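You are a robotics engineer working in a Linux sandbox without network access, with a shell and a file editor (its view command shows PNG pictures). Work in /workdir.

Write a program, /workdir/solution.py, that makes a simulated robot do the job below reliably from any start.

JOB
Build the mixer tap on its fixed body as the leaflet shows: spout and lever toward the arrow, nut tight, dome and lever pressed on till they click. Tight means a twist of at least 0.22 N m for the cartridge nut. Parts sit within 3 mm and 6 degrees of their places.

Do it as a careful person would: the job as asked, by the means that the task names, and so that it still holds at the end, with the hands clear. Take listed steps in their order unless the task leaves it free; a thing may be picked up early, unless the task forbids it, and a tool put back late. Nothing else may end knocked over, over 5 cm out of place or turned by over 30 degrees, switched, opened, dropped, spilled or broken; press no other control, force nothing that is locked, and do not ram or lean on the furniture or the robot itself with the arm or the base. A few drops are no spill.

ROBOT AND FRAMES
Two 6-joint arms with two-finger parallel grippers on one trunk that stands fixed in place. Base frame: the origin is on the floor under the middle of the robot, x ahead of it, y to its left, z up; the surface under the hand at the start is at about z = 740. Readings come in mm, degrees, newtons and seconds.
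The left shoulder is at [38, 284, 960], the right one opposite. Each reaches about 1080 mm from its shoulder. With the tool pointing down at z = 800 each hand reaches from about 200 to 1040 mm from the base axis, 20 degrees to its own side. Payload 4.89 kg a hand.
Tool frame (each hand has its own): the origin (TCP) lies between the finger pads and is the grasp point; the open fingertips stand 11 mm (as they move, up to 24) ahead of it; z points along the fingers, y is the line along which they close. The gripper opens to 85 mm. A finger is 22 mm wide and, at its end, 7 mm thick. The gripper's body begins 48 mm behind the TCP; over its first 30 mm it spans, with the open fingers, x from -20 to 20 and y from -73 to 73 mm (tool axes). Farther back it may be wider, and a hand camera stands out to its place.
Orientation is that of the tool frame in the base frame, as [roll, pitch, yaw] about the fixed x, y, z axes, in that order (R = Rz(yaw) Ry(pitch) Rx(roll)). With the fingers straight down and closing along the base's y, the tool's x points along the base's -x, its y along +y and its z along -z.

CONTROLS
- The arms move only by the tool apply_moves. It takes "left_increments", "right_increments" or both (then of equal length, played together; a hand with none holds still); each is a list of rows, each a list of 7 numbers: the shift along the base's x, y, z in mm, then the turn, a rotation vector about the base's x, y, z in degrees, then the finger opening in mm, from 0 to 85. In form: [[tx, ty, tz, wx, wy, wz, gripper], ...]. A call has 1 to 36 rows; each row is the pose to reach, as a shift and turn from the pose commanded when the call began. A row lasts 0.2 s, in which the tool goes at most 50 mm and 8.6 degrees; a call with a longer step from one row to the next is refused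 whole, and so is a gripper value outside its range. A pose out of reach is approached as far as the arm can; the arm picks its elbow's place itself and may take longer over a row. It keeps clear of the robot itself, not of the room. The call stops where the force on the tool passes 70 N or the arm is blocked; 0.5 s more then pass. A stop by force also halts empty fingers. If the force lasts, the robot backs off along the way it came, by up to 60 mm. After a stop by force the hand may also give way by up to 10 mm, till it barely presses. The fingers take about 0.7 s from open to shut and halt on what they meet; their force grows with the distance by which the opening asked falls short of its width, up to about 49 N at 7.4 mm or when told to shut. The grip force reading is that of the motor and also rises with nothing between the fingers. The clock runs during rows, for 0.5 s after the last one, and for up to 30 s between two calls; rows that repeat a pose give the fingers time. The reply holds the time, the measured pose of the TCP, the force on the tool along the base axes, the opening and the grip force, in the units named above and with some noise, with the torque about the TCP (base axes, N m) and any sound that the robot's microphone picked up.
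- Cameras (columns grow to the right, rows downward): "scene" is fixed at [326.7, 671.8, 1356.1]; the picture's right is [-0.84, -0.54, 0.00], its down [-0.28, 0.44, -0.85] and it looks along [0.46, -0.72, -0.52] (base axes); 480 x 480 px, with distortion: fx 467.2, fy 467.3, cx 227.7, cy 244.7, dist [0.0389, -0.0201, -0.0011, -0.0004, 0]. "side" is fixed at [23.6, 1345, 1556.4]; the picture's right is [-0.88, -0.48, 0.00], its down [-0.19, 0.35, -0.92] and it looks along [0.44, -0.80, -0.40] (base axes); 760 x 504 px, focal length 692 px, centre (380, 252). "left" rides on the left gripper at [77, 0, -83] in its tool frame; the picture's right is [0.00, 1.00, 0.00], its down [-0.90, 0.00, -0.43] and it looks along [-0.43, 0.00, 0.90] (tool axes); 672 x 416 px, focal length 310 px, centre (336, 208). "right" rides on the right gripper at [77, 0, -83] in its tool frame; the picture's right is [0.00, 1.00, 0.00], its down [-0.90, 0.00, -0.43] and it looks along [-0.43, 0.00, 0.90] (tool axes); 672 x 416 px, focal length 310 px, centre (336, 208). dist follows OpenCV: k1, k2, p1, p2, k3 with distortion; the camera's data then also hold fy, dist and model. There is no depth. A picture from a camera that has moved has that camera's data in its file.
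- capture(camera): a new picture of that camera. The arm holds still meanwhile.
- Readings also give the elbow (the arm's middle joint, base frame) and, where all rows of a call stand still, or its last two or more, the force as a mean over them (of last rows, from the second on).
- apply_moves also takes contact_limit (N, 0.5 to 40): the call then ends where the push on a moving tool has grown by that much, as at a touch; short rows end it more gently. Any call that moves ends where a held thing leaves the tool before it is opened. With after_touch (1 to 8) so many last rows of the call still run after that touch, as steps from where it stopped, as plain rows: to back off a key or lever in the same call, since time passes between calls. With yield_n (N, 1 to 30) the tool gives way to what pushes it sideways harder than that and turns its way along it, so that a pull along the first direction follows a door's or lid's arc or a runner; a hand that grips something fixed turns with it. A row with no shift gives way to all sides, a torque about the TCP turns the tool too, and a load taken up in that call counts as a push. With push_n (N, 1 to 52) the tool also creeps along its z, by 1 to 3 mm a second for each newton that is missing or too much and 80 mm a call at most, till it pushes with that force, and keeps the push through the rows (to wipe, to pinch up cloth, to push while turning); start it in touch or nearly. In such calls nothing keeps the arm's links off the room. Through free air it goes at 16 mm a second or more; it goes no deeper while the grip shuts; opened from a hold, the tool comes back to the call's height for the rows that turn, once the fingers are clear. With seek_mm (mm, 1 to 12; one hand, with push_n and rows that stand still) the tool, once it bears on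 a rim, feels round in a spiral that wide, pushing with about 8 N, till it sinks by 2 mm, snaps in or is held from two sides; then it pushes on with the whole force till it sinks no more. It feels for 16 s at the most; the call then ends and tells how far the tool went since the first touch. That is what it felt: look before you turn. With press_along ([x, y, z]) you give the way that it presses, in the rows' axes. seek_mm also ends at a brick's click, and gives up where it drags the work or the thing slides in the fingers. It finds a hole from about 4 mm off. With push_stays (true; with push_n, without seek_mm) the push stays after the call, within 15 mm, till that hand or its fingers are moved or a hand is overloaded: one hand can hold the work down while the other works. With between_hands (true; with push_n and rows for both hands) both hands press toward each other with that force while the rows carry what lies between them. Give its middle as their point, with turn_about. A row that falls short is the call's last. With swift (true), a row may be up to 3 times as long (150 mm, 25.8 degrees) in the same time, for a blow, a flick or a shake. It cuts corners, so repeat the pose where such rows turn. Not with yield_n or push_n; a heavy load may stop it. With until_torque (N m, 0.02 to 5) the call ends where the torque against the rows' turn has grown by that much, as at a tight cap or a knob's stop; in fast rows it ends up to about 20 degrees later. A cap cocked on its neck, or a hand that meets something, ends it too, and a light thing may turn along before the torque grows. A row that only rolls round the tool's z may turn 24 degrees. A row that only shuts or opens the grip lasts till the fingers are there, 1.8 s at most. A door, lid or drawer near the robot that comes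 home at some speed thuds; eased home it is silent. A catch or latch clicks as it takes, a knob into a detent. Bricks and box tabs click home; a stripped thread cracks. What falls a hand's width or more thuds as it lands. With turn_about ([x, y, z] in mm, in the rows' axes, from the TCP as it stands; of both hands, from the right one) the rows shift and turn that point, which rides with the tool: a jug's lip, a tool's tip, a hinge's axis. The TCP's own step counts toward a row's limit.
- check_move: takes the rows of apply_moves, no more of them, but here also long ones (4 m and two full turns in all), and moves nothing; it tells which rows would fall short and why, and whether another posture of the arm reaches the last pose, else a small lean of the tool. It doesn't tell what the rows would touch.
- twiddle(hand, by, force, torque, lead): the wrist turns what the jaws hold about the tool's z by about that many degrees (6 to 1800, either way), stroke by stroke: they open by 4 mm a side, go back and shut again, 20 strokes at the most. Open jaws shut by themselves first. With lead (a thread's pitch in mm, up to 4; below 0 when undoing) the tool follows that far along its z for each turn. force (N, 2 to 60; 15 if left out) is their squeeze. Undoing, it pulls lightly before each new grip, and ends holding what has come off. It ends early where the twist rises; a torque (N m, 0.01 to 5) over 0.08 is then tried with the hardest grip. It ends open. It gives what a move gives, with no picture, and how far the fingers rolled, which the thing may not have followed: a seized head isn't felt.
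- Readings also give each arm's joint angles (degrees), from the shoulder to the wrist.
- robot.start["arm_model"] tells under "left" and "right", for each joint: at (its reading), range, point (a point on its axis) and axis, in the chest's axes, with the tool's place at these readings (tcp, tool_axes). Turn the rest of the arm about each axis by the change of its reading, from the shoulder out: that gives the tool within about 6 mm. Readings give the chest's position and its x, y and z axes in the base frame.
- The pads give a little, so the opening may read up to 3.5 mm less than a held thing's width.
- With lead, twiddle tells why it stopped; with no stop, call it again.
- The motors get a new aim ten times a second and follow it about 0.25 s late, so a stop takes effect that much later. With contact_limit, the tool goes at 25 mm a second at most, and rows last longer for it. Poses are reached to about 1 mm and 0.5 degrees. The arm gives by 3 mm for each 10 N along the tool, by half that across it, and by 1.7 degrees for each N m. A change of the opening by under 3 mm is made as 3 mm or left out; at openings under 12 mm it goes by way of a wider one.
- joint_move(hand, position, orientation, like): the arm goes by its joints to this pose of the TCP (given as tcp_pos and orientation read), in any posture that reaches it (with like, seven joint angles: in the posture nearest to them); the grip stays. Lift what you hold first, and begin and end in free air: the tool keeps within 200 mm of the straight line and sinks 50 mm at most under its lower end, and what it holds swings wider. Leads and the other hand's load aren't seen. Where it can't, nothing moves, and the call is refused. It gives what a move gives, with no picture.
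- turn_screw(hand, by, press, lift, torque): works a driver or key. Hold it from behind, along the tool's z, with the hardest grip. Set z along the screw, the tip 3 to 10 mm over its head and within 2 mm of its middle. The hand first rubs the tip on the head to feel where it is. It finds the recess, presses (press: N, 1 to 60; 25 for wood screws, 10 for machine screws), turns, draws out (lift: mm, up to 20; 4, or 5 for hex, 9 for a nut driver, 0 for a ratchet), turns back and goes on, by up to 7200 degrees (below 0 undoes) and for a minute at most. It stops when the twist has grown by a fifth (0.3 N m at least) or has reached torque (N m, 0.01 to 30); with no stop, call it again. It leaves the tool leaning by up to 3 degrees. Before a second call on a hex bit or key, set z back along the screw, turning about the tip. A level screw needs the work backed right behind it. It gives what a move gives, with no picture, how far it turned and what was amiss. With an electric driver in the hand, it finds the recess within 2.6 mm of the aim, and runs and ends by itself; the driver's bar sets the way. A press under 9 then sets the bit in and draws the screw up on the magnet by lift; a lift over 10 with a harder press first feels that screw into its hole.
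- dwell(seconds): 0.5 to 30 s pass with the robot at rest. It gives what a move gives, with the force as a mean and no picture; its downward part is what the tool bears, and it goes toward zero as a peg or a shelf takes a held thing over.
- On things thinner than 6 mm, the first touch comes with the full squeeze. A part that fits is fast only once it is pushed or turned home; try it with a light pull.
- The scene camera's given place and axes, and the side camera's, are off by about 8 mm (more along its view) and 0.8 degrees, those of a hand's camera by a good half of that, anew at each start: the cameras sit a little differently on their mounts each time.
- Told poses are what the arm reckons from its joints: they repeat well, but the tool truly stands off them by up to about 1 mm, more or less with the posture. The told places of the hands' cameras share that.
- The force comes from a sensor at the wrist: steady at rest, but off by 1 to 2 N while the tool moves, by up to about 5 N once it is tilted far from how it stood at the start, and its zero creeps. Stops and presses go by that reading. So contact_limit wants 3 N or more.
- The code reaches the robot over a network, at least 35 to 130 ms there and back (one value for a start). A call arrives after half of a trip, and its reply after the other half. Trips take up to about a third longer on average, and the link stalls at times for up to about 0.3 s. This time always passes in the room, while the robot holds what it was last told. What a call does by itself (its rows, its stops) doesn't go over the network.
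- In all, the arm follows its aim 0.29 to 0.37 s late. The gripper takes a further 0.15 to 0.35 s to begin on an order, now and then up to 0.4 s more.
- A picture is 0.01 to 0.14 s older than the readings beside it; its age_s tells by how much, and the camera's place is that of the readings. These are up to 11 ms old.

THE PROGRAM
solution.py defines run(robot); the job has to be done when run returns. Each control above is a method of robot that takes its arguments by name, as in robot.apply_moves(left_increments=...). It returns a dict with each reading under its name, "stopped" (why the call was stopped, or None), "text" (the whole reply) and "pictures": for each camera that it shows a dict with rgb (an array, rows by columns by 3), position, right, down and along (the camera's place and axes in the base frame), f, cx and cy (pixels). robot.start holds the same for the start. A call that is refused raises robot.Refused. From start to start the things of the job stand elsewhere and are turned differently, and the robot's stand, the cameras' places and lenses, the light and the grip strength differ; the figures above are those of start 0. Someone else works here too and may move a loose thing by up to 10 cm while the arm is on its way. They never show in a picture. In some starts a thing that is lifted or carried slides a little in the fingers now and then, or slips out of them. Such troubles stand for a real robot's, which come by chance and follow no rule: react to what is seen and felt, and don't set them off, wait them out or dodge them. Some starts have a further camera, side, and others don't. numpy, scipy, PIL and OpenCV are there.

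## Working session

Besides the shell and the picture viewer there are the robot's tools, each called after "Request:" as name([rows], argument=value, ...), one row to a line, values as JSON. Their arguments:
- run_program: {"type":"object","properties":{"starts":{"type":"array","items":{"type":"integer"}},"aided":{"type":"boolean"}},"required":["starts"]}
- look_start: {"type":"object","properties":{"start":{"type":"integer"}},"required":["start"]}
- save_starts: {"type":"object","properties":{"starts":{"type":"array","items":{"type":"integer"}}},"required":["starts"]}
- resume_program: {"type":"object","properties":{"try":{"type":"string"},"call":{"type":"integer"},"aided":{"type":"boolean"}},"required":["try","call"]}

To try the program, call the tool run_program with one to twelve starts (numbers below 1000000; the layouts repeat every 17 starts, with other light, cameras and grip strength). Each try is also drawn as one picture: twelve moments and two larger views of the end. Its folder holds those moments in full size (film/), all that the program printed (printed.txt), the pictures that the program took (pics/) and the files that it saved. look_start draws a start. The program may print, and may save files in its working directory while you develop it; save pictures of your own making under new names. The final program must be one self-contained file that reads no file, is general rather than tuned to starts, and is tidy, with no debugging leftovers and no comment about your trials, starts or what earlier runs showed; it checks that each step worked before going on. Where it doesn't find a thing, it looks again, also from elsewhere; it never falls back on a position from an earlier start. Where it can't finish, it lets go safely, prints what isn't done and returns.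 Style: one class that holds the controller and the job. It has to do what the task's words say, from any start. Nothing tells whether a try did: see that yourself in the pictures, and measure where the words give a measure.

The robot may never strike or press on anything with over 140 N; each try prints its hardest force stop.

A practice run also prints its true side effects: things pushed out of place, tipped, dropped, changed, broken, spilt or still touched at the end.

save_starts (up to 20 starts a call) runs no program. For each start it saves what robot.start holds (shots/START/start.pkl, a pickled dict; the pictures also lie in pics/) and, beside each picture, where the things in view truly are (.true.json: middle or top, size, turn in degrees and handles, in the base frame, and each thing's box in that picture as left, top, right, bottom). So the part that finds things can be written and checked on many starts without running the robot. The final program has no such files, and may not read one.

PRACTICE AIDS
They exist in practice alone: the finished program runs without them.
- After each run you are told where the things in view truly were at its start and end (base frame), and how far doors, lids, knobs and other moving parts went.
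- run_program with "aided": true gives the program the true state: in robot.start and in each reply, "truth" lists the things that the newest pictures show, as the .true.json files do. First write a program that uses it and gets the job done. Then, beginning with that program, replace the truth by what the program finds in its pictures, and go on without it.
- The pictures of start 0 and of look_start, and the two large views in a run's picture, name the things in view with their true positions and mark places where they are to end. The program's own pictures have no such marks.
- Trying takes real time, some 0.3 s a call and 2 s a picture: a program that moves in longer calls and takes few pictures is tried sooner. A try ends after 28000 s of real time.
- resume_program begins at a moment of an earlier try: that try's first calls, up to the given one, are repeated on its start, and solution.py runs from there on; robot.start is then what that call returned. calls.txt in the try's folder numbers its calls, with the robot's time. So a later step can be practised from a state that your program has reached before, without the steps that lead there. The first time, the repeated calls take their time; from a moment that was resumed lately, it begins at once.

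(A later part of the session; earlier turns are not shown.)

View /tmp/a.png

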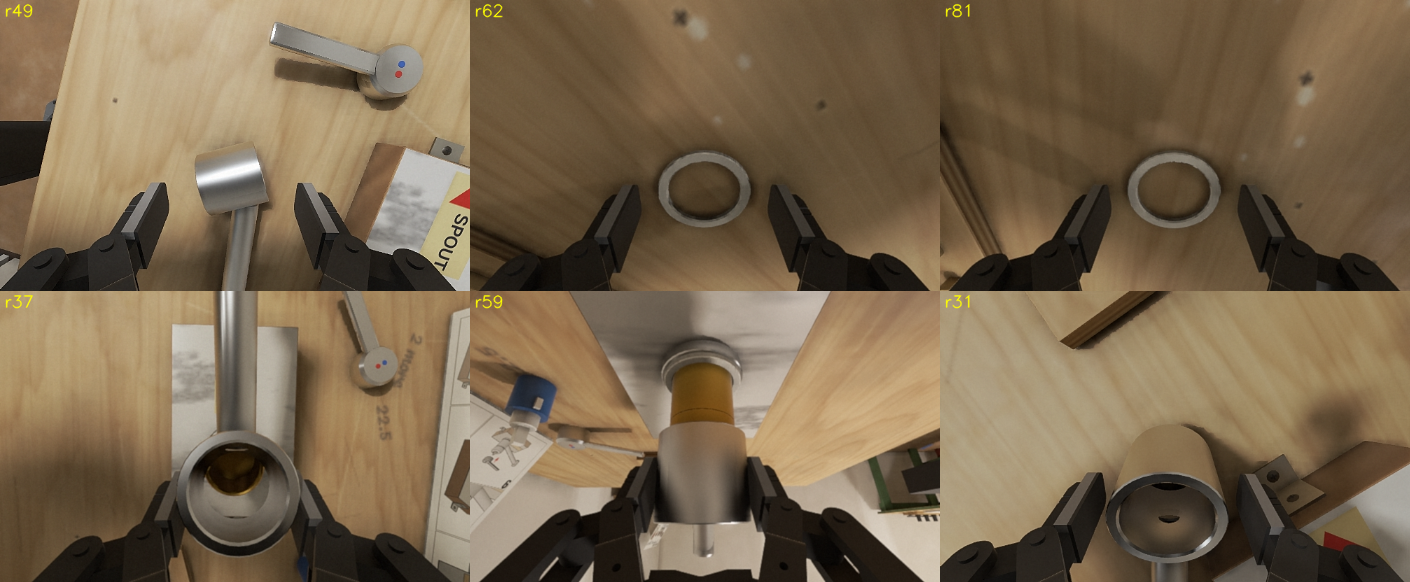

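```bash
cd /workdir; cat dev/mk.sh; wc -l dev/p1.py dev/p1b.py dev/p2.py dev/p3.py; cat dev/p1.py
```

```text
cd /workdir/dev; if [ "$1" = final ]; then cat p1.py p1b.py p2.py > ../solution.py; else cat p1.py p1b.py p2.py p3.py > ../solution.py; fi; python -m py_compile ../solution.py && wc -l ../solution.py
  558 dev/p1.py
   87 dev/p1b.py
  466 dev/p2.py
   68 dev/p3.py
 1179 total
"""Builds the mixer tap on its fixed body.

The hand cameras are calibrated on the grain of the table, and things are found by matching shapes to
their pictures. The left hand mounts the parts in the leaflet's order. What it cannot take from
straight above is first carried to a free place by the hand that reaches it best.
Lengths are in mm, angles in degrees, and a pose is a 4 x 4 matrix.
"""
import functools
import itertools

import cv2
import numpy as np
from numpy.linalg import inv
from scipy.ndimage import distance_transform_edt
from scipy.spatial.transform import Rotation

X, Y, Z = np.eye(3)
DOWN = np.diag([-1., 1., -1.])
PALE, BRASS, BLUE, RED, WOOD = range(5)


# Frames

def turn(vector):
    return Rotation.from_rotvec(np.array(vector, float), degrees=True).as_matrix()


def rotvec(matrix):
    return Rotation.from_matrix(matrix).as_rotvec(degrees=True)


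def size(v):
    return np.linalg.norm(v, axis=-1)


def unit(v):
    return v / (size(v)[..., None] + 1e-12)


def heading(v):
    return np.degrees(np.arctan2(v[1], v[0]))


def wrap(angle):
    return (angle + 180) % 360 - 180


def pose(at=(0, 0, 0), axes=np.eye(3)):
    T = np.eye(4)
    T[:3, :3], T[:3, 3] = axes, at
    return T


def pointing_down(at, yaw=0., lean=0.):
    return pose(at, turn(yaw * Z) @ turn(-lean * Y) @ DOWN)


def place(T, points):
    return np.asarray(points) @ T[:3, :3].T + T[:3, 3]


def local(T, points):
    return (points - T[:3, 3]) @ T[:3, :3]


def nudged(T, step):
    return pose(T[:3, 3] + step[:3], turn(step[3:]) @ T[:3, :3])


def raised(T, height):
    return pose(height * Z) @ T


def step_to(T, goal):
    return np.r_[goal[:3, 3] - T[:3, 3], rotvec(goal[:3, :3] @ T[:3, :3].T)]


def tilt_of(T):
    return np.degrees(np.arccos(np.clip(T[2, 2], -1, 1)))


# Shapes: lists of turned solids and boxes

def lathe(outer, inner=(), T=np.eye(4), colour=PALE, sides=0):
    """A turned solid from its outer and inner profile, each a rising list of (radius, height)."""
    return dict(T=T, outer=np.array(outer, float), inner=np.reshape(inner, (-1, 2)), colour=colour, sides=sides)


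def ring(r, bore, height, bevel, lead):
    return lathe([(r - bevel, 0), (r, bevel), (r, height - bevel), (r - bevel, height)],
                 [(bore + lead, 0), (bore, lead), (bore, height - lead), (bore + lead, height)])


def box(low, high, T=np.eye(4), colour=PALE):
    return dict(T=T @ pose(np.add(low, high) / 2), half=np.abs(np.subtract(high, low)) / 2, colour=colour)


def moved(shape, T):
    return [dict(solid, T=T @ solid['T']) for solid in shape]


def distance(shape, points):
    """Rough distance from points to a shape; negative inside."""
    best = np.full(points.shape[:-1], 1e3)
    for solid in shape:
        x, y, z = np.moveaxis(local(solid['T'], points), -1, 0)
        if 'half' in solid:
            d = functools.reduce(np.maximum, [np.abs(v) - half for v, half in zip((x, y, z), solid['half'])])
        else:
            r, outer, inner = np.hypot(x, y), solid['outer'], solid['inner']
            if solid['sides']:
                half = np.pi / solid['sides']
                r = r * np.cos(np.arctan2(y, x) % (2 * half) - half) / np.cos(half)
            d = np.maximum(np.maximum(outer[0, 1] - z, z - outer[-1, 1]), r - np.interp(z, outer[:, 1], outer[:, 0]))
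            if len(inner):
                d = np.maximum(d, np.interp(z, inner[:, 1], inner[:, 0], left=-99, right=-99) - r)
        best = np.minimum(best, d)
    return best


def circle(r, z, n):
    a = np.arange(n) * 2 * np.pi / n
    return np.stack([r * np.cos(a), r * np.sin(a), np.full(n, float(z))], 1)


def line(a, b, gap):
    a, b = np.array(a, float), np.array(b, float)
    n = max(1, int(size(b - a) / gap))
    return a + (np.arange(n)[:, None] + .5) / n * (b - a), np.tile(unit(b - a), (n, 1))


def outline(shape, gap, eye=1e4 * Z + X):
    """Points and directions along the edges of a shape and along its silhouettes as seen from eye."""
    found = []
    for solid in shape:
        curves = []
        if 'half' in solid:
            for k, u, v in itertools.product(range(3), (-1, 1), (-1, 1)):
                curves.append(line(*[np.roll([end, u, v], k) * solid['half'] for end in (-1, 1)], gap))
        else:
            for r, z in np.vstack([solid['outer'], solid['inner']]):
                points = circle(r, z, solid['sides'] or int(6.3 * r / gap) + 1)
                if solid['sides']:
                    curves += [line(a, b, gap) for a, b in zip(points, np.roll(points, 1, 0))]
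                else:
                    curves.append((points, unit(np.cross(Z, points))))
            e = local(solid['T'], eye)
            for (r0, z0), (r1, z1) in zip(solid['outer'], solid['outer'][1:]):
                cosine = (r0 + (r1 - r0) * (e[2] - z0) / (z1 - z0 + 1e-9)) / (size(e[:2]) + 1e-9)
                if z1 - z0 > gap and abs(cosine) < 1 and not solid['sides']:
                    for a in np.arctan2(e[1], e[0]) + np.array([-1, 1]) * np.arccos(cosine):
                        out = np.cos(a) * X + np.sin(a) * Y
                        curves.append(line(r0 * out + z0 * Z, r1 * out + z1 * Z, gap))
        points, along = map(np.vstack, zip(*curves))
        found.append((place(solid['T'], points), along @ solid['T'][:3, :3].T))
    return tuple(map(np.vstack, zip(*found)))


def skin(shape, gap):
    """Points all over the surface of a shape."""
    found = []
    for solid in shape:
        if 'half' in solid:
            spans = [np.linspace(-half, half, int(2 * half / gap) + 2) for half in solid['half']]
            faces = [np.meshgrid(*[span[[0, -1]] if j == k else span for j, span in enumerate(spans)]) for k in range(3)]
            points = [np.reshape(face, (3, -1)).T for face in faces]
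        else:
            outer, inner = solid['outer'], solid['inner']
            loop = np.vstack([outer, inner[::-1] if len(inner) else outer[[-1, 0]] * (0, 1), outer[:1]])
            profile = np.vstack([outer] + [line(a, b, gap)[0] for a, b in zip(loop, loop[1:])])
            points = [circle(r, z, int(6.3 * r / gap) + 1) for r, z in profile]
        found.append(place(solid['T'], np.vstack(points)))
    return np.vstack(found)


def ray_clear(points, eye, shape, steps=np.cumsum(np.linspace(.4, 4, 56))):
    """Whether the line of sight through each point misses the shape at these steps toward the eye."""
    rays = points[:, None] + unit(eye - points)[:, None] * np.array(steps)[:, None]
    return distance(shape, rays).min(1) > -.08


# The robot

SIDE = {'left': 1, 'right': -1}
CAMERA = pose((77, 0, -83), np.array([[0, 1, 0], [-.9023, 0, -.4311], [-.4311, 0, .9023]]).T)
HAND_BODY = [box((-20, -35, -80), (20, 35, -48)), lathe([(42, -260), (42, -140), (38, -78)]),
             box((-58, -25, -118), (-30, 25, -78)), box((35, -20, -122), (106, 20, -68))]
FINGER = ((11, 0, 7, 0, 37.5), (8, 7, 13, 12, 42), (14, 1, 21, 40, 56), (19, 2, 31, 56, 90))
STRETCH, ROLL = 800., 165.


def tip(opening):
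    """How far the fingertips stand ahead of the TCP."""
    return np.sqrt(57.5 ** 2 - (opening / 2 - 5.7) ** 2) - 33.2


def fingers(opening):
    y, z = opening / 2, tip(opening)
    return [box((-x, side * (y + y0), z - back), (x, side * (y + y1), z - front))
            for x, y0, y1, front, back in FINGER for side in (1, -1)]


@functools.cache
def hand_skin(opening):
    """Points on the fingers and on the rest of the hand, in the tool's frame."""
    return skin(fingers(opening), 3), skin(HAND_BODY, 8)


def posture(hand, T):
    """For a tool pose: the bearing of the arm, whether it gets there, and the middles of wrist and forearm."""
    side, root = SIDE[hand], np.array([60, 420 * SIDE[hand], 960])
    head = T[:3, 3] - 242 * T[:3, 2]
    bearing = heading(head - root) + side * np.degrees(np.arcsin(min(134 / size((head - root)[:2]), 1)))
    across = turn(bearing * Z) @ Y
    ahead = unit(np.cross(T[:3, 2], across))
    wrist = head - 100 * ahead
    joint = wrist + side * 127 * across
    reached = 280 < size(joint - root) < STRETCH and abs(heading(-ahead @ T[:3, :3])) < ROLL
    return bearing, reached, np.array([wrist] + [joint + k * (unit(root - joint) + .2 * Z) for k in (0, 70, 140, 210)])


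def yaw_of(T):
    return heading(-T[:3, 0])


def route(hand, start, goal, gap=40):
    """Tool poses from start to goal, turning the way round that the wrist allows."""
    ends = []
    for T in (start, goal):
        bearing = posture(hand, T)[0]
        lean = rotvec(T[:3, :3] @ DOWN @ turn(-yaw_of(T) * Z))
        ends.append(np.r_[T[:3, 3], lean, bearing + wrap(yaw_of(T) - bearing)])
    step = ends[1] - ends[0]
    count = int(max(size(step[:3]) / gap, (size(step[3:6]) + abs(step[6])) / 7.5)) + 1
    return [pose(v[:3], turn(v[3:6]) @ turn(v[6] * Z) @ DOWN) for v in np.linspace(*ends, count + 1)]


# The job

TABLE, RAILS, BLOCK_TOP, PEG_BOARD = 740., 761., 778., 758.
BODY = [lathe([(21, 0), (21, 79), (20.2, 80)], [(18.2, 45), (18.2, 80)], colour=BRASS)]
BLOCK = [box((-70, -65, -38), (130, 65, 0))]
BRACKETS = [box((-102, -16, -38), (162, 16, -33))]
PEG = [lathe([(20, 18), (20, 69), (19, 70)], colour=WOOD), box((-45, -45, 0), (155, 45, 18), colour=WOOD)]
LEAFLET = [box((0, -215, -60), (300, 215, 0), pose(axes=turn(-63 * Y)))]
REST = [box((-125, -43, -21), (125, 43, -11))] + [
    box((x - 30, y - 3.5, -11), (x + 30, y + 3.5, 0)) for x in (-85, 0, 85) for y in (-14, 14)]

# width: where it is gripped; tips: heights of the fingertips over its foot, the best first;
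# yaws: those of a grip; period: the turn after which it looks the same; seat: the height of its foot over
# that of the body; proud: how far above this it first bears; aim: its yaw from the arrow, if that matters.
SLIP_RING = dict(shape=[ring(26.5, 21.4, 4, .3, .6)], width=53, tips=(-3, .3), yaws=range(0, 360, 10), period=0,
                 proud=0, aim=None)
ENDWISE = [end + yaw for end in (0, 180) for yaw in range(-30, 31, 10)]
PARTS = {
    'base ring': dict(SLIP_RING, shape=[ring(28.5, 21.4, 8, .6, .8)], width=57, tips=(-3, .8), seat=0),
    'lower slip ring': dict(SLIP_RING, seat=8),
    'spout': dict(
        shape=[ring(26.5, 21.5, 50, .7, .9), lathe([(11, 0), (11, 151)], T=pose((26, 0, 20), turn(67 * Y))),
               lathe([(13.5, 57), (13.5, 90), (11, 92)], T=pose((172, 0, 0)))],
        width=53, tips=(18, 26, 34), yaws=ENDWISE, period=360, seat=12, proud=0, aim=0),
    'upper slip ring': dict(SLIP_RING, seat=62),
    'cartridge': dict(
        shape=[lathe([(17, 0), (17.5, .5), (17.5, 38)], colour=BLUE), lathe([(11, 38), (11, 51), (10, 52)]),
               box((-4.5, -4.5, 52), (4.5, 4.5, 70)), box((17, -2.6, 25.5), (20.2, 2.6, 36))],
        width=9, tips=(53.5,), yaws=range(0, 360, 90), period=360, seat=44, proud=19, aim=90),
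    'nut': dict(
        shape=[lathe([(24, 0), (24.4, .4), (24.4, 15.6), (24, 16)], [(21, 0), (21, 12.5), (11.8, 12.5), (11.8, 16)],
                     colour=BRASS, sides=12)],
        width=47.5, tips=(2.5,), yaws=range(15, 360, 30), period=30, seat=70, proud=6, aim=None),
    'dome': dict(
        shape=[lathe([(28, 0), (28, 18), (26, 23.5), (13.5, 28)], [(25, 0), (25, 21), (13.5, 21), (13.5, 28)])],
        width=56, tips=(3,), yaws=range(0, 360, 10), period=0, seat=67, proud=1, aim=None),
    'lever': dict(
        shape=[lathe([(21.8, 0), (21.8, 19), (19, 24.5)]), box((0, -8, -7), (92, 8, 0), pose((19, 0, 25), turn(-9 * Y)))]
        + [lathe([(2.7, 24.5), (2.7, 24.6)], T=pose(y * Y), colour=c) for y, c in ((4, RED), (-4, BLUE))],
        width=43.6, tips=(3,), yaws=ENDWISE, period=360, seat=96.5, proud=1, aim=0),
}
NUT_TORQUE, NUT_LEAD = .35, 1.5

# Where the hands wait, and from where they look over the table: (x, y, z, yaw, lean).
PARKED = {'left': (480, 480, 1030), 'right': (480, -450, 1030)}
SURVEY = {
    'right': [(560, -160, 1000, 0, 0), (700, -20, 1000, -90, 0), (790, -160, 980, 0, 10), (720, -300, 1000, 90, 0),
              (640, -200, 920, 20, -20), (600, -200, 920, -20, 20)],
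    'left': [(560, 460, 1000, 0, 0), (560, 140, 1000, 0, 0), (720, 120, 1000, 90, 0), (790, 140, 980, 0, 10),
             (810, 460, 980, 0, 10), (700, 680, 1000, -20, 0), (720, 560, 1000, -90, 0), (680, 300, 930, -20, -20),
             (620, 300, 930, 20, 20), (740, 300, 950, 140, 0), (740, 300, 950, -140, 0)],
}


# Pictures. A view holds a picture, its camera's pose T and a mask of what the fingers leave free.

def project(view, points):
    q = local(view['T'], points)
    return view['f'] * q[..., :2] / np.maximum(q[..., 2:], 1.) + view['centre']


def on_plane(view, uv, z):
    rays = np.concatenate([(uv - view['centre']) / view['f'], np.ones_like(uv[..., :1])], -1) @ view['T'][:3, :3].T
    return view['T'][:3, 3] + rays * (z - view['T'][2, 3]) / rays[..., 2:]


def sample(image, uv, how=cv2.INTER_LINEAR):
    uv = uv.astype(np.float32)
    return cv2.remap(image, uv[..., 0], uv[..., 1], how)


def ramp(v, a, b):
    return np.clip((v - a) / (b - a), 0, 1)


def hues(rgb):
    r, g, b = np.moveaxis(np.log(cv2.GaussianBlur(rgb.astype(np.float32), (0, 0), .7) + 4), -1, 0)
    return np.stack([r - b, g - (r + b) / 2], -1)


def colour_maps(hue):
    """How pale, brass, blue and red each pixel is, from its hue against that of the table."""
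    warm, green = hue[..., 0], hue[..., 1]
    return np.stack([ramp(warm, -.14, -.27) * ramp(warm, -.85, -.65), ramp(warm, .2, .45) * ramp(green, .08, .16),
                     ramp(warm, -.6, -.85), ramp(green, -.2, -.35)], -1).astype(np.float32)


def free_pixels(view, margin):
    free = np.full(view['image'].shape[:2], 255, np.uint8)
    for solid in view['fingers']:
        corners = project(view, place(solid['T'], np.array(list(itertools.product((-1, 1), repeat=3))) * solid['half']))
        cv2.fillConvexPoly(free, cv2.convexHull(np.clip(corners, -4e3, 4e3).astype(np.int32)), 0)
    return cv2.erode(free, np.ones((2 * margin + 1,) * 2), borderValue=0)


def visible(view, points, shape):
    """Which points the view shows, with the fingers and this shape in the way."""
    uv = project(view, points)
    seen = (uv > 4).all(1) & (uv < np.array(view['free'].shape[::-1]) - 5).all(1)
    seen &= (sample(view['free'], uv[None])[0] > 250) | (local(view['tool'], points)[:, 2] < 30)
    seen[seen] = ray_clear(points[seen], view['T'][:3, 3], shape + view['fingers'])
    return seen


def nearest_edges(image, uv, normal, reach):
    """The offset in pixels along each normal to the most marked edge nearby, and its strength up to 1."""
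    s = np.arange(-reach - 1.5, reach + 1.51, .5)
    spots, along = uv[:, None] + normal[:, None] * s[:, None], normal[:, None, ::-1] * (-1, 1)
    profile = sum(sample(image, spots + k * along, cv2.INTER_CUBIC) for k in (-1.2, 0, 1.2)) / 3
    slope = size(profile[:, 4:] + profile[:, 3:-1] - profile[:, 1:-3] - profile[:, :-4]) / 3
    s, a, b, c = s[3:-3], slope[:, :-2], slope[:, 1:-1], slope[:, 2:]
    merit = ((b >= a) & (b > c)) * np.sqrt(b) * np.exp(-(s / reach) ** 2)
    best = np.arange(len(uv)), merit.argmax(1)
    offset = s[best[1]] + .25 * (a - c)[best] / np.minimum((a - 2 * b + c)[best], -1e-6)
    return offset * (merit[best] > 0), np.minimum(b[best] / .06, 1) * (merit[best] > 0)


def edge_rows(view, shape, T, reach, others):
    """For each visible edge point: how a step of the pose moves it, its offset, strength and weight."""
    eye, shape = view['T'][:3, 3], moved(shape, T)
    points, along = outline(shape, np.clip(size(eye - T[:3, 3]) / 70, 2, 4), eye)
    seen = visible(view, points, shape + others)
    if not seen.any():
        return np.zeros((0, 9))
    points, along = points[seen], along[seen]
    uv = project(view, points)
    normal = unit(project(view, points + .1 * along) - uv)[:, ::-1] * (1, -1)
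    pull = np.stack([((project(view, points + .1 * e) - uv) * normal).sum(1) / .1 for e in np.eye(3)], 1)
    weight = np.where(ray_clear(points, eye, shape, (-.4, -1)), 1, .35)
    return np.column_stack([pull, np.radians(np.cross(points - T[:3, 3], pull)),
                            *nearest_edges(view['image'], uv, normal, reach), weight])


def fit(views, shape, T, slack, reaches=(6, 4, 2.5, 1.5, 1.5), others=()):
    """Moves a shape till its edges lie on those in the views. Gives the pose and the share that agree."""
    start, stiff = T, 1 / np.array(slack, float)
    for reach in reaches:
        rows = np.vstack([np.zeros((0, 9))] + [edge_rows(view, shape, T, reach, list(others)) for view in views])
        if len(rows) < 20:
            return start, 0.
        J, (offset, strength, weight) = rows[:, :6], rows[:, 6:].T
        step = np.zeros(6)
        for scale in np.maximum(reach / np.arange(1, 5), .4):
            w = weight * strength / (1 + ((offset - J @ step) / scale) ** 2)
            step = np.linalg.lstsq(np.vstack([J * w[:, None], np.diag(stiff)]),
                                   np.r_[offset * w, stiff * step_to(T, start)], rcond=None)[0]
        T = nudged(T, step)
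    return T, np.average(strength * np.exp(-((offset - J @ step) / .9) ** 2), weights=weight)


def best_views(views, shape, T, count=5):
    points = outline(moved(shape, T), 10)[0]
    worth = [visible(view, points, []).mean() ** 3 / size(view['T'][:3, 3] - T[:3, 3]) for view in views]
    return [views[k] for k in np.argsort(worth)[::-1][:count] if worth[k] > 0]


# Searching. The views are laid over each other on level slices, on which patterns are then moved about.

CELL, LEVEL = 2., 4.
CORNER, GRID = np.array([340., -500.]), (400, 680)
CELLS = np.array([(i, j) for i in range(30, 365) for j in range(40 + i % 2, 650, 2)])


def cell_of(points):
    return tuple(np.clip(np.round((points[..., k] - CORNER[k]) / CELL).astype(int), 0, GRID[k] - 1) for k in (0, 1))


def height_map(shape):
    heights = np.full(GRID, TABLE, np.float32)
    if shape:
        points = skin(shape, 1.3)
        np.maximum.at(heights, cell_of(points), points[:, 2].astype(np.float32))
    return heights


def widened(heights, margin):
    return cv2.dilate(heights, cv2.getStructuringElement(cv2.MORPH_ELLIPSE, (2 * round(margin / CELL) + 1,) * 2))


def level_slice(views, z):
    """Per cell at height z: the four colours, and the doubled direction of an edge as cosine and sine."""
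    total, seen = np.zeros((*GRID, 6), np.float32), np.full(GRID, .2, np.float32)
    i, j = (v.astype(np.float32) for v in np.ogrid[:GRID[0], :GRID[1]])
    for view in views:
        R, eye = view['T'][:3, :3], view['T'][:3, 3]
        K = np.array([[view['f'], 0, view['centre'][0]], [0, view['f'], view['centre'][1]], [0, 0, 1]])
        H = (K @ R.T @ np.c_[CELL * Y, CELL * X, np.r_[CORNER, z] - eye]).astype(np.float32)
        flat = functools.partial(cv2.warpPerspective, M=H, dsize=GRID[::-1], flags=cv2.WARP_INVERSE_MAP | 1)
        depth = H[2, 0] * j + H[2, 1] * i + H[2, 2]
        weight = (flat(view['free']) > 254) * (depth > 0) * (300 / np.maximum(depth, 300)) ** 3
        weight = cv2.erode(weight, np.ones((3, 3)))
        image = flat(cv2.GaussianBlur(view['image'], (0, 0), .3 * CELL * view['f'] / max(eye[2] - z, 60)))
        gx, gy = cv2.Sobel(image, -1, 0, 1, scale=.25), cv2.Sobel(image, -1, 1, 0, scale=.25)
        xx, yy, xy = (cv2.transform(v, np.ones((1, 3))) for v in (gx * gx, gy * gy, gx * gy))
        power = xx + yy + .05 ** 2
        total += cv2.merge([flat(view['colours']), (xx - yy) / power, 2 * xy / power]) * weight[..., None]
        seen += weight
    return cv2.GaussianBlur(total / seen[..., None], (0, 0), .6)


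def thinned(rows, n):
    return rows[np.random.default_rng(0).permutation(len(rows))[:n]]


def pattern(shape):
    """A shape as seen from above: colour marks (x, y, z, colour, weight) and edges (x, y, z, direction)."""
    points, along = outline(shape, 3)
    spans = [np.arange(a - pad, b + pad, 2.) for a, b, pad in zip(points.min(0), points.max(0), (12, 12, 1))]
    cells = np.stack(np.meshgrid(*spans, indexing='ij'), -1)
    top, colour = np.full(cells.shape[:2], -np.inf), np.full(cells.shape[:2], WOOD)
    for solid in shape:
        z = np.where(distance([solid], cells) < .1, cells[..., 2], -np.inf).max(2)
        colour[z > top], top = solid['colour'], np.maximum(top, z)
    away, nearest = distance_transform_edt(np.isinf(top), return_indices=True)
    spots = np.dstack([cells[:, :, 0, :2], top[tuple(nearest)], colour[tuple(nearest)]])
    marks = [np.zeros((0, 5))]
    for zone, weight in ((away == 0, 1), ((away > 1.9) & (away < 5), -.7)):
        rows = thinned(spots[zone & (spots[..., 3] != WOOD)], 56)
        marks.append(np.c_[rows, np.full(len(rows), weight / max(len(rows), 1))])
    upper = (distance(shape, points + 3 * Z) > 1) & ray_clear(points, 1e4 * Z, shape) & (np.abs(along[:, 2]) < .7)
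    return np.vstack(marks), thinned(np.c_[points, np.arctan2(along[:, 1], along[:, 0])][upper], 72)


def scan(slices, marks, edges, yaws, cells):
    """The best score of a pattern at each cell, and the yaw that gives it."""
    points = np.vstack([marks[:, :3], edges[:, :3], edges[:, :3]])
    channel = np.r_[marks[:, 3], np.full(len(edges), 4), np.full(len(edges), 5)].astype(int)
    maps = [slices(z).ravel() for z in np.round(points[:, 2] / LEVEL) * LEVEL]
    index = cells @ (GRID[1] * 6, 6)
    best, best_yaw = np.full(len(cells), -9.), np.zeros(len(cells))
    for yaw in yaws:
        a = 2 * (edges[:, 3] + np.radians(yaw))
        weights = np.r_[marks[:, 4], -np.cos(a) / len(a), -np.sin(a) / len(a)].astype(np.float32)
        offsets = np.round(points @ turn(yaw * Z).T / CELL).astype(int) @ (GRID[1] * 6, 6, 0) + channel
        score = sum(w * m.take(index + o, mode='clip') for m, o, w in zip(maps, offsets, weights))
        best_yaw[score > best], best = yaw, np.maximum(best, score)
    return best, best_yaw


def search(slices, shape, yaws, cells, count):
    """The likeliest places of a shape, as (score, shift and turn about the vertical)."""
    if len(yaws) > 8:
        rough = scan(slices, *pattern(shape[:1]), yaws[::len(yaws) // 6], cells)[0]
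        cells = cells[np.argsort(-rough)[:1500]]
    score, yaw = scan(slices, *pattern(shape), yaws, cells)
    found = []
    for _ in range(count):
        k = score.argmax()
        found.append((score[k], pose((*CORNER + cells[k] * CELL, 0), turn(yaw[k] * Z))))
        score[size(cells - cells[k]) < 20 / CELL] = -9
    return found


def colour_share(views, shape, others):
    """The share of a shape's upper faces that have their colour in the views."""
    marks = pattern(shape)[0]
    marks, shares = marks[marks[:, 4] > 0], [np.zeros(1)]
    for view in views:
        seen = visible(view, marks[:, :3] + 2 * Z, shape + list(others))
        colours = sample(view['colours'], project(view, marks[None, :, :3]))[0]
        shares.append(colours[np.arange(len(marks)), marks[:, 3].astype(int)][seen])
    return np.concatenate(shares).mean()


# Calibration. Seen from several poses, the grain of the table has to fall on itself.

def grain_matches(views, middle, reach, patch=20):
    """Patches of the table that two views share: (view a, view b, pixel in a, pixel in b, weights)."""
    xs = np.arange(-230., 230.)
    ground = np.stack(np.broadcast_arrays(middle[0] + xs[:, None], middle[1] + xs, TABLE), -1)
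    flats, usable, found, edge = [], [], [], patch + reach
    for view in views:
        uv = project(view, ground)
        flat = np.log(sample(view['image'].mean(2), uv) + .05)
        flats.append(cv2.GaussianBlur(flat, (0, 0), 1) - cv2.GaussianBlur(flat, (0, 0), 4))
        usable.append(cv2.erode(sample(view['free'], uv), np.ones((2 * patch + 9,) * 2), borderValue=0) > 254)
    spots = list(itertools.product(range(edge, len(xs) - edge, 20), repeat=2))
    for (a, b), (i, j) in itertools.product(itertools.combinations(range(len(views)), 2), spots):
        if not (usable[a][i, j] and usable[b][i, j]):
            continue
        s = cv2.matchTemplate(flats[b][i - edge:i + edge + 1, j - edge:j + edge + 1],
                              flats[a][i - patch:i + patch + 1, j - patch:j + patch + 1], cv2.TM_CCOEFF_NORMED)
        _, peak, _, (v, u) = cv2.minMaxLoc(s)
        if peak < .6 or not (0 < u < 2 * reach and 0 < v < 2 * reach):
            continue
        w = s[u - 1:u + 2, v - 1:v + 2]
        mixed = (w[2, 2] + w[0, 0] - w[0, 2] - w[2, 0]) / 4
        bend = -np.array([[w[2, 1] + w[0, 1] - 2 * peak, mixed], [mixed, w[1, 2] + w[1, 0] - 2 * peak]])
        if np.linalg.eigvalsh(bend)[0] > .004:
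            shift = np.array([u, v]) - reach + np.linalg.solve(bend, [w[2, 1] - w[0, 1], w[1, 2] - w[1, 0]]) / 2
            found.append((a, b, project(views[a], ground[i, j]), project(views[b], ground[i, j] + (*shift, 0)),
                          np.linalg.cholesky(bend / np.trace(bend)).T))
    return found


def calibrate(views, mount):
    """The camera's pose on the hand, and the median mismatch in mm that is left."""
    def mounted(M):
        return [dict(view, T=view['tool'] @ M) for view in views]

    def mismatch(M):
        gaps = np.zeros((len(a), 3))
        for k, view in enumerate(mounted(M)):
            gaps[a == k] += on_plane(view, uv_a[a == k], TABLE)
            gaps[b == k] -= on_plane(view, uv_b[b == k], TABLE)
        return np.einsum('nij,nj->ni', weights, gaps[:, :2])

    middle = np.mean([on_plane(view, view['centre'] - (0, 60), TABLE) for view in views], 0)
    stiff = np.repeat([.05, .5], 3)
    for reach, scale in ((16, 1.), (4, .3)):
        matches = grain_matches(mounted(mount), middle, reach)
        if len(matches) < 40:
            return mount, np.inf
        a, b, uv_a, uv_b, weights = map(np.array, zip(*matches))
        for spread in scale * np.array([8, 4, 2, 1, 1, 1, 1]):
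            gaps = mismatch(mount)
            w = np.repeat((1 + (size(gaps) / spread) ** 2) ** -.75, 2)
            J = np.stack([(mismatch(nudged(mount, e * 1e-3)) - gaps).ravel() / 1e-3 for e in np.eye(6)], 1)
            mount = nudged(mount, np.linalg.lstsq(np.vstack([J * w[:, None], np.diag(stiff)]),
                                                  np.r_[-gaps.ravel() * w, stiff * step_to(mount, CAMERA)], rcond=None)[0])
    return mount, np.median(size(mismatch(mount)))
```

```bash
cd /workdir; cat dev/p1b.py
```

```text
# Finding the things

SPOUT_LIES = ((748, 18), (745, 10), (741, 2), (759, 2), (760, 22))
FLAT, FREE = (3, 3, .05, .05, .05, 5), (4, 4, 4, 5, 5, 5)


def candidates(views, slices, shape, lies, yaws, slack=FLAT, count=4):
    """Poses of a shape as (merit, pose), best first. A lie is a height and tilt with the cells to try it at."""
    seeds = [(score, T @ lie) for lie, cells in lies if len(cells)
             for score, T in search(slices, moved(shape, lie), yaws, cells, count)]
    found = []
    for score, T in sorted(seeds, key=lambda seed: -seed[0])[:count]:
        T, quality = fit(best_views(views, shape, T), shape, T, slack, (5, 3, 2, 1.5, 1.5))
        found.append((score * quality, T))
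    return sorted(found, key=lambda entry: -entry[0])


def find_body(views, slices):
    """The pose of the body's foot, with x toward the red arrow."""
    merit, T = candidates(views, slices, BODY, [(pose(BLOCK_TOP * Z), CELLS)], [0])[0]
    red = sum(slices(BLOCK_TOP)[..., RED][cell_of(T[:3, 3] + circle(r, 0, 360))] for r in (106, 110, 114))
    red = np.convolve(np.r_[red[-4:], red, red[:4]], np.ones(9) / 27, 'valid')
    if merit < .1 or red.max() < .04:
        raise RuntimeError('the body and its arrow were not found')
    T = pose(T[:3, 3], turn(red.argmax() * Z))
    return fit(best_views(views, BLOCK, T), BLOCK, T, (.01, .01, .01, .01, .01, 5))[0]


def find_leaflet(views, slices):
    """The pose of the middle of the leaflet's lower edge: a pale slope with bare table before and beside it."""
    across = np.arange(-200, 201, 16)
    marks = [(x, y, TABLE + x * 1.96, PALE, 1) for x in (4, 10, 16) for y in across]
    marks += [(-x, y, TABLE, PALE, -1) for x in (6, 14) for y in across]
    marks += [(x, y, TABLE + x * 1.96, PALE, -2) for x in (4, 10, 16) for y in (-236, -224, 224, 236)]
    score, yaw = scan(slices, np.array(marks, float), np.zeros((0, 4)), range(-24, 25, 2), CELLS)
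    return pose((*CORNER + CELLS[score.argmax()] * CELL, TABLE), turn(yaw[score.argmax()] * Z))


def find_parts(views, slices, names, fixtures, taken, doubted):
    """Poses of the named parts. No two may share a place, and places that proved wrong count for less."""
    ground = height_map(fixtures)[tuple(CELLS.T)]
    found = {}
    for kind, name in {id(PARTS[name]['shape']): name for name in names}.items():
        part = PARTS[name]
        lies = [(pose(z * Z), CELLS[np.abs(ground - z) < 1]) for z in (TABLE, PEG_BOARD, BLOCK_TOP)]
        if 'ring' in name:
            lies.append((pose(RAILS * Z), CELLS[ground <= RAILS + 1]))
        if name == 'spout':
            lies = [(pose(z * Z, turn(tilt * Y)), CELLS) for z, tilt in SPOUT_LIES]
        found[kind] = candidates(views, slices, part['shape'], lies, range(0, part['period'] or 1, 4),
                                 FREE if name == 'spout' else FLAT, 6)
    offers = [(merit * .4 ** sum(other == name and size(at - T[:3, 3]) < 15 for other, at in doubted), name, T)
              for name in names for merit, T in found[id(PARTS[name]['shape'])]]
    places, taken = {}, list(taken)
    for merit, name, T in sorted(offers, key=lambda offer: -offer[0]):
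        if merit > .1 and name not in places and min(size((solid['T'] - T)[:2, 3]) for solid in taken) > 30:
            places[name] = T
            taken += moved(PARTS[name]['shape'], T)
    return places


def lug_evidence(view, T):
    """In a view that faces it: how much less blue the place of the cartridge's lug is than the wall beside it."""
    spots = np.array([(x, y, z) for x, z in ((20.2, 28), (20.2, 31), (20.2, 34), (19, 36)) for y in (-1.2, 0, 1.2)])
    lug, *beside = [sample(view['hues'], project(view, place(T, spots @ turn(yaw * Z))[None]))[0, :, 0].mean()
                    for yaw in (0, -24, 24)]
    return lug - max(beside)


def best_fit(views, shape, T, steps, slack, others):
    """The best of the fits that begin at a pose and these steps away from it."""
    fits = [fit(views, shape, nudged(T, np.array(step, float)), slack, others=others) for step in steps]
    return max(fits, key=lambda entry: entry[1])


def grip_pose(part, yaw, lean, tips):
    """The tool's pose in a part's frame. Leaning, it takes the part near the lower corner of the fingertips."""
    T = pointing_down((0, 0, 0), yaw, lean)
    along = np.clip(lean / 2, -6, 6)
    height = tips + (11 - abs(along)) * abs(T[2, 0])
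    return pose(height * Z - place(T, (along, 0, tip(part['width']))), T[:3, :3])


def gap_under(points, heights):
    return (points[:, 2] - heights[cell_of(points)]).min()
```

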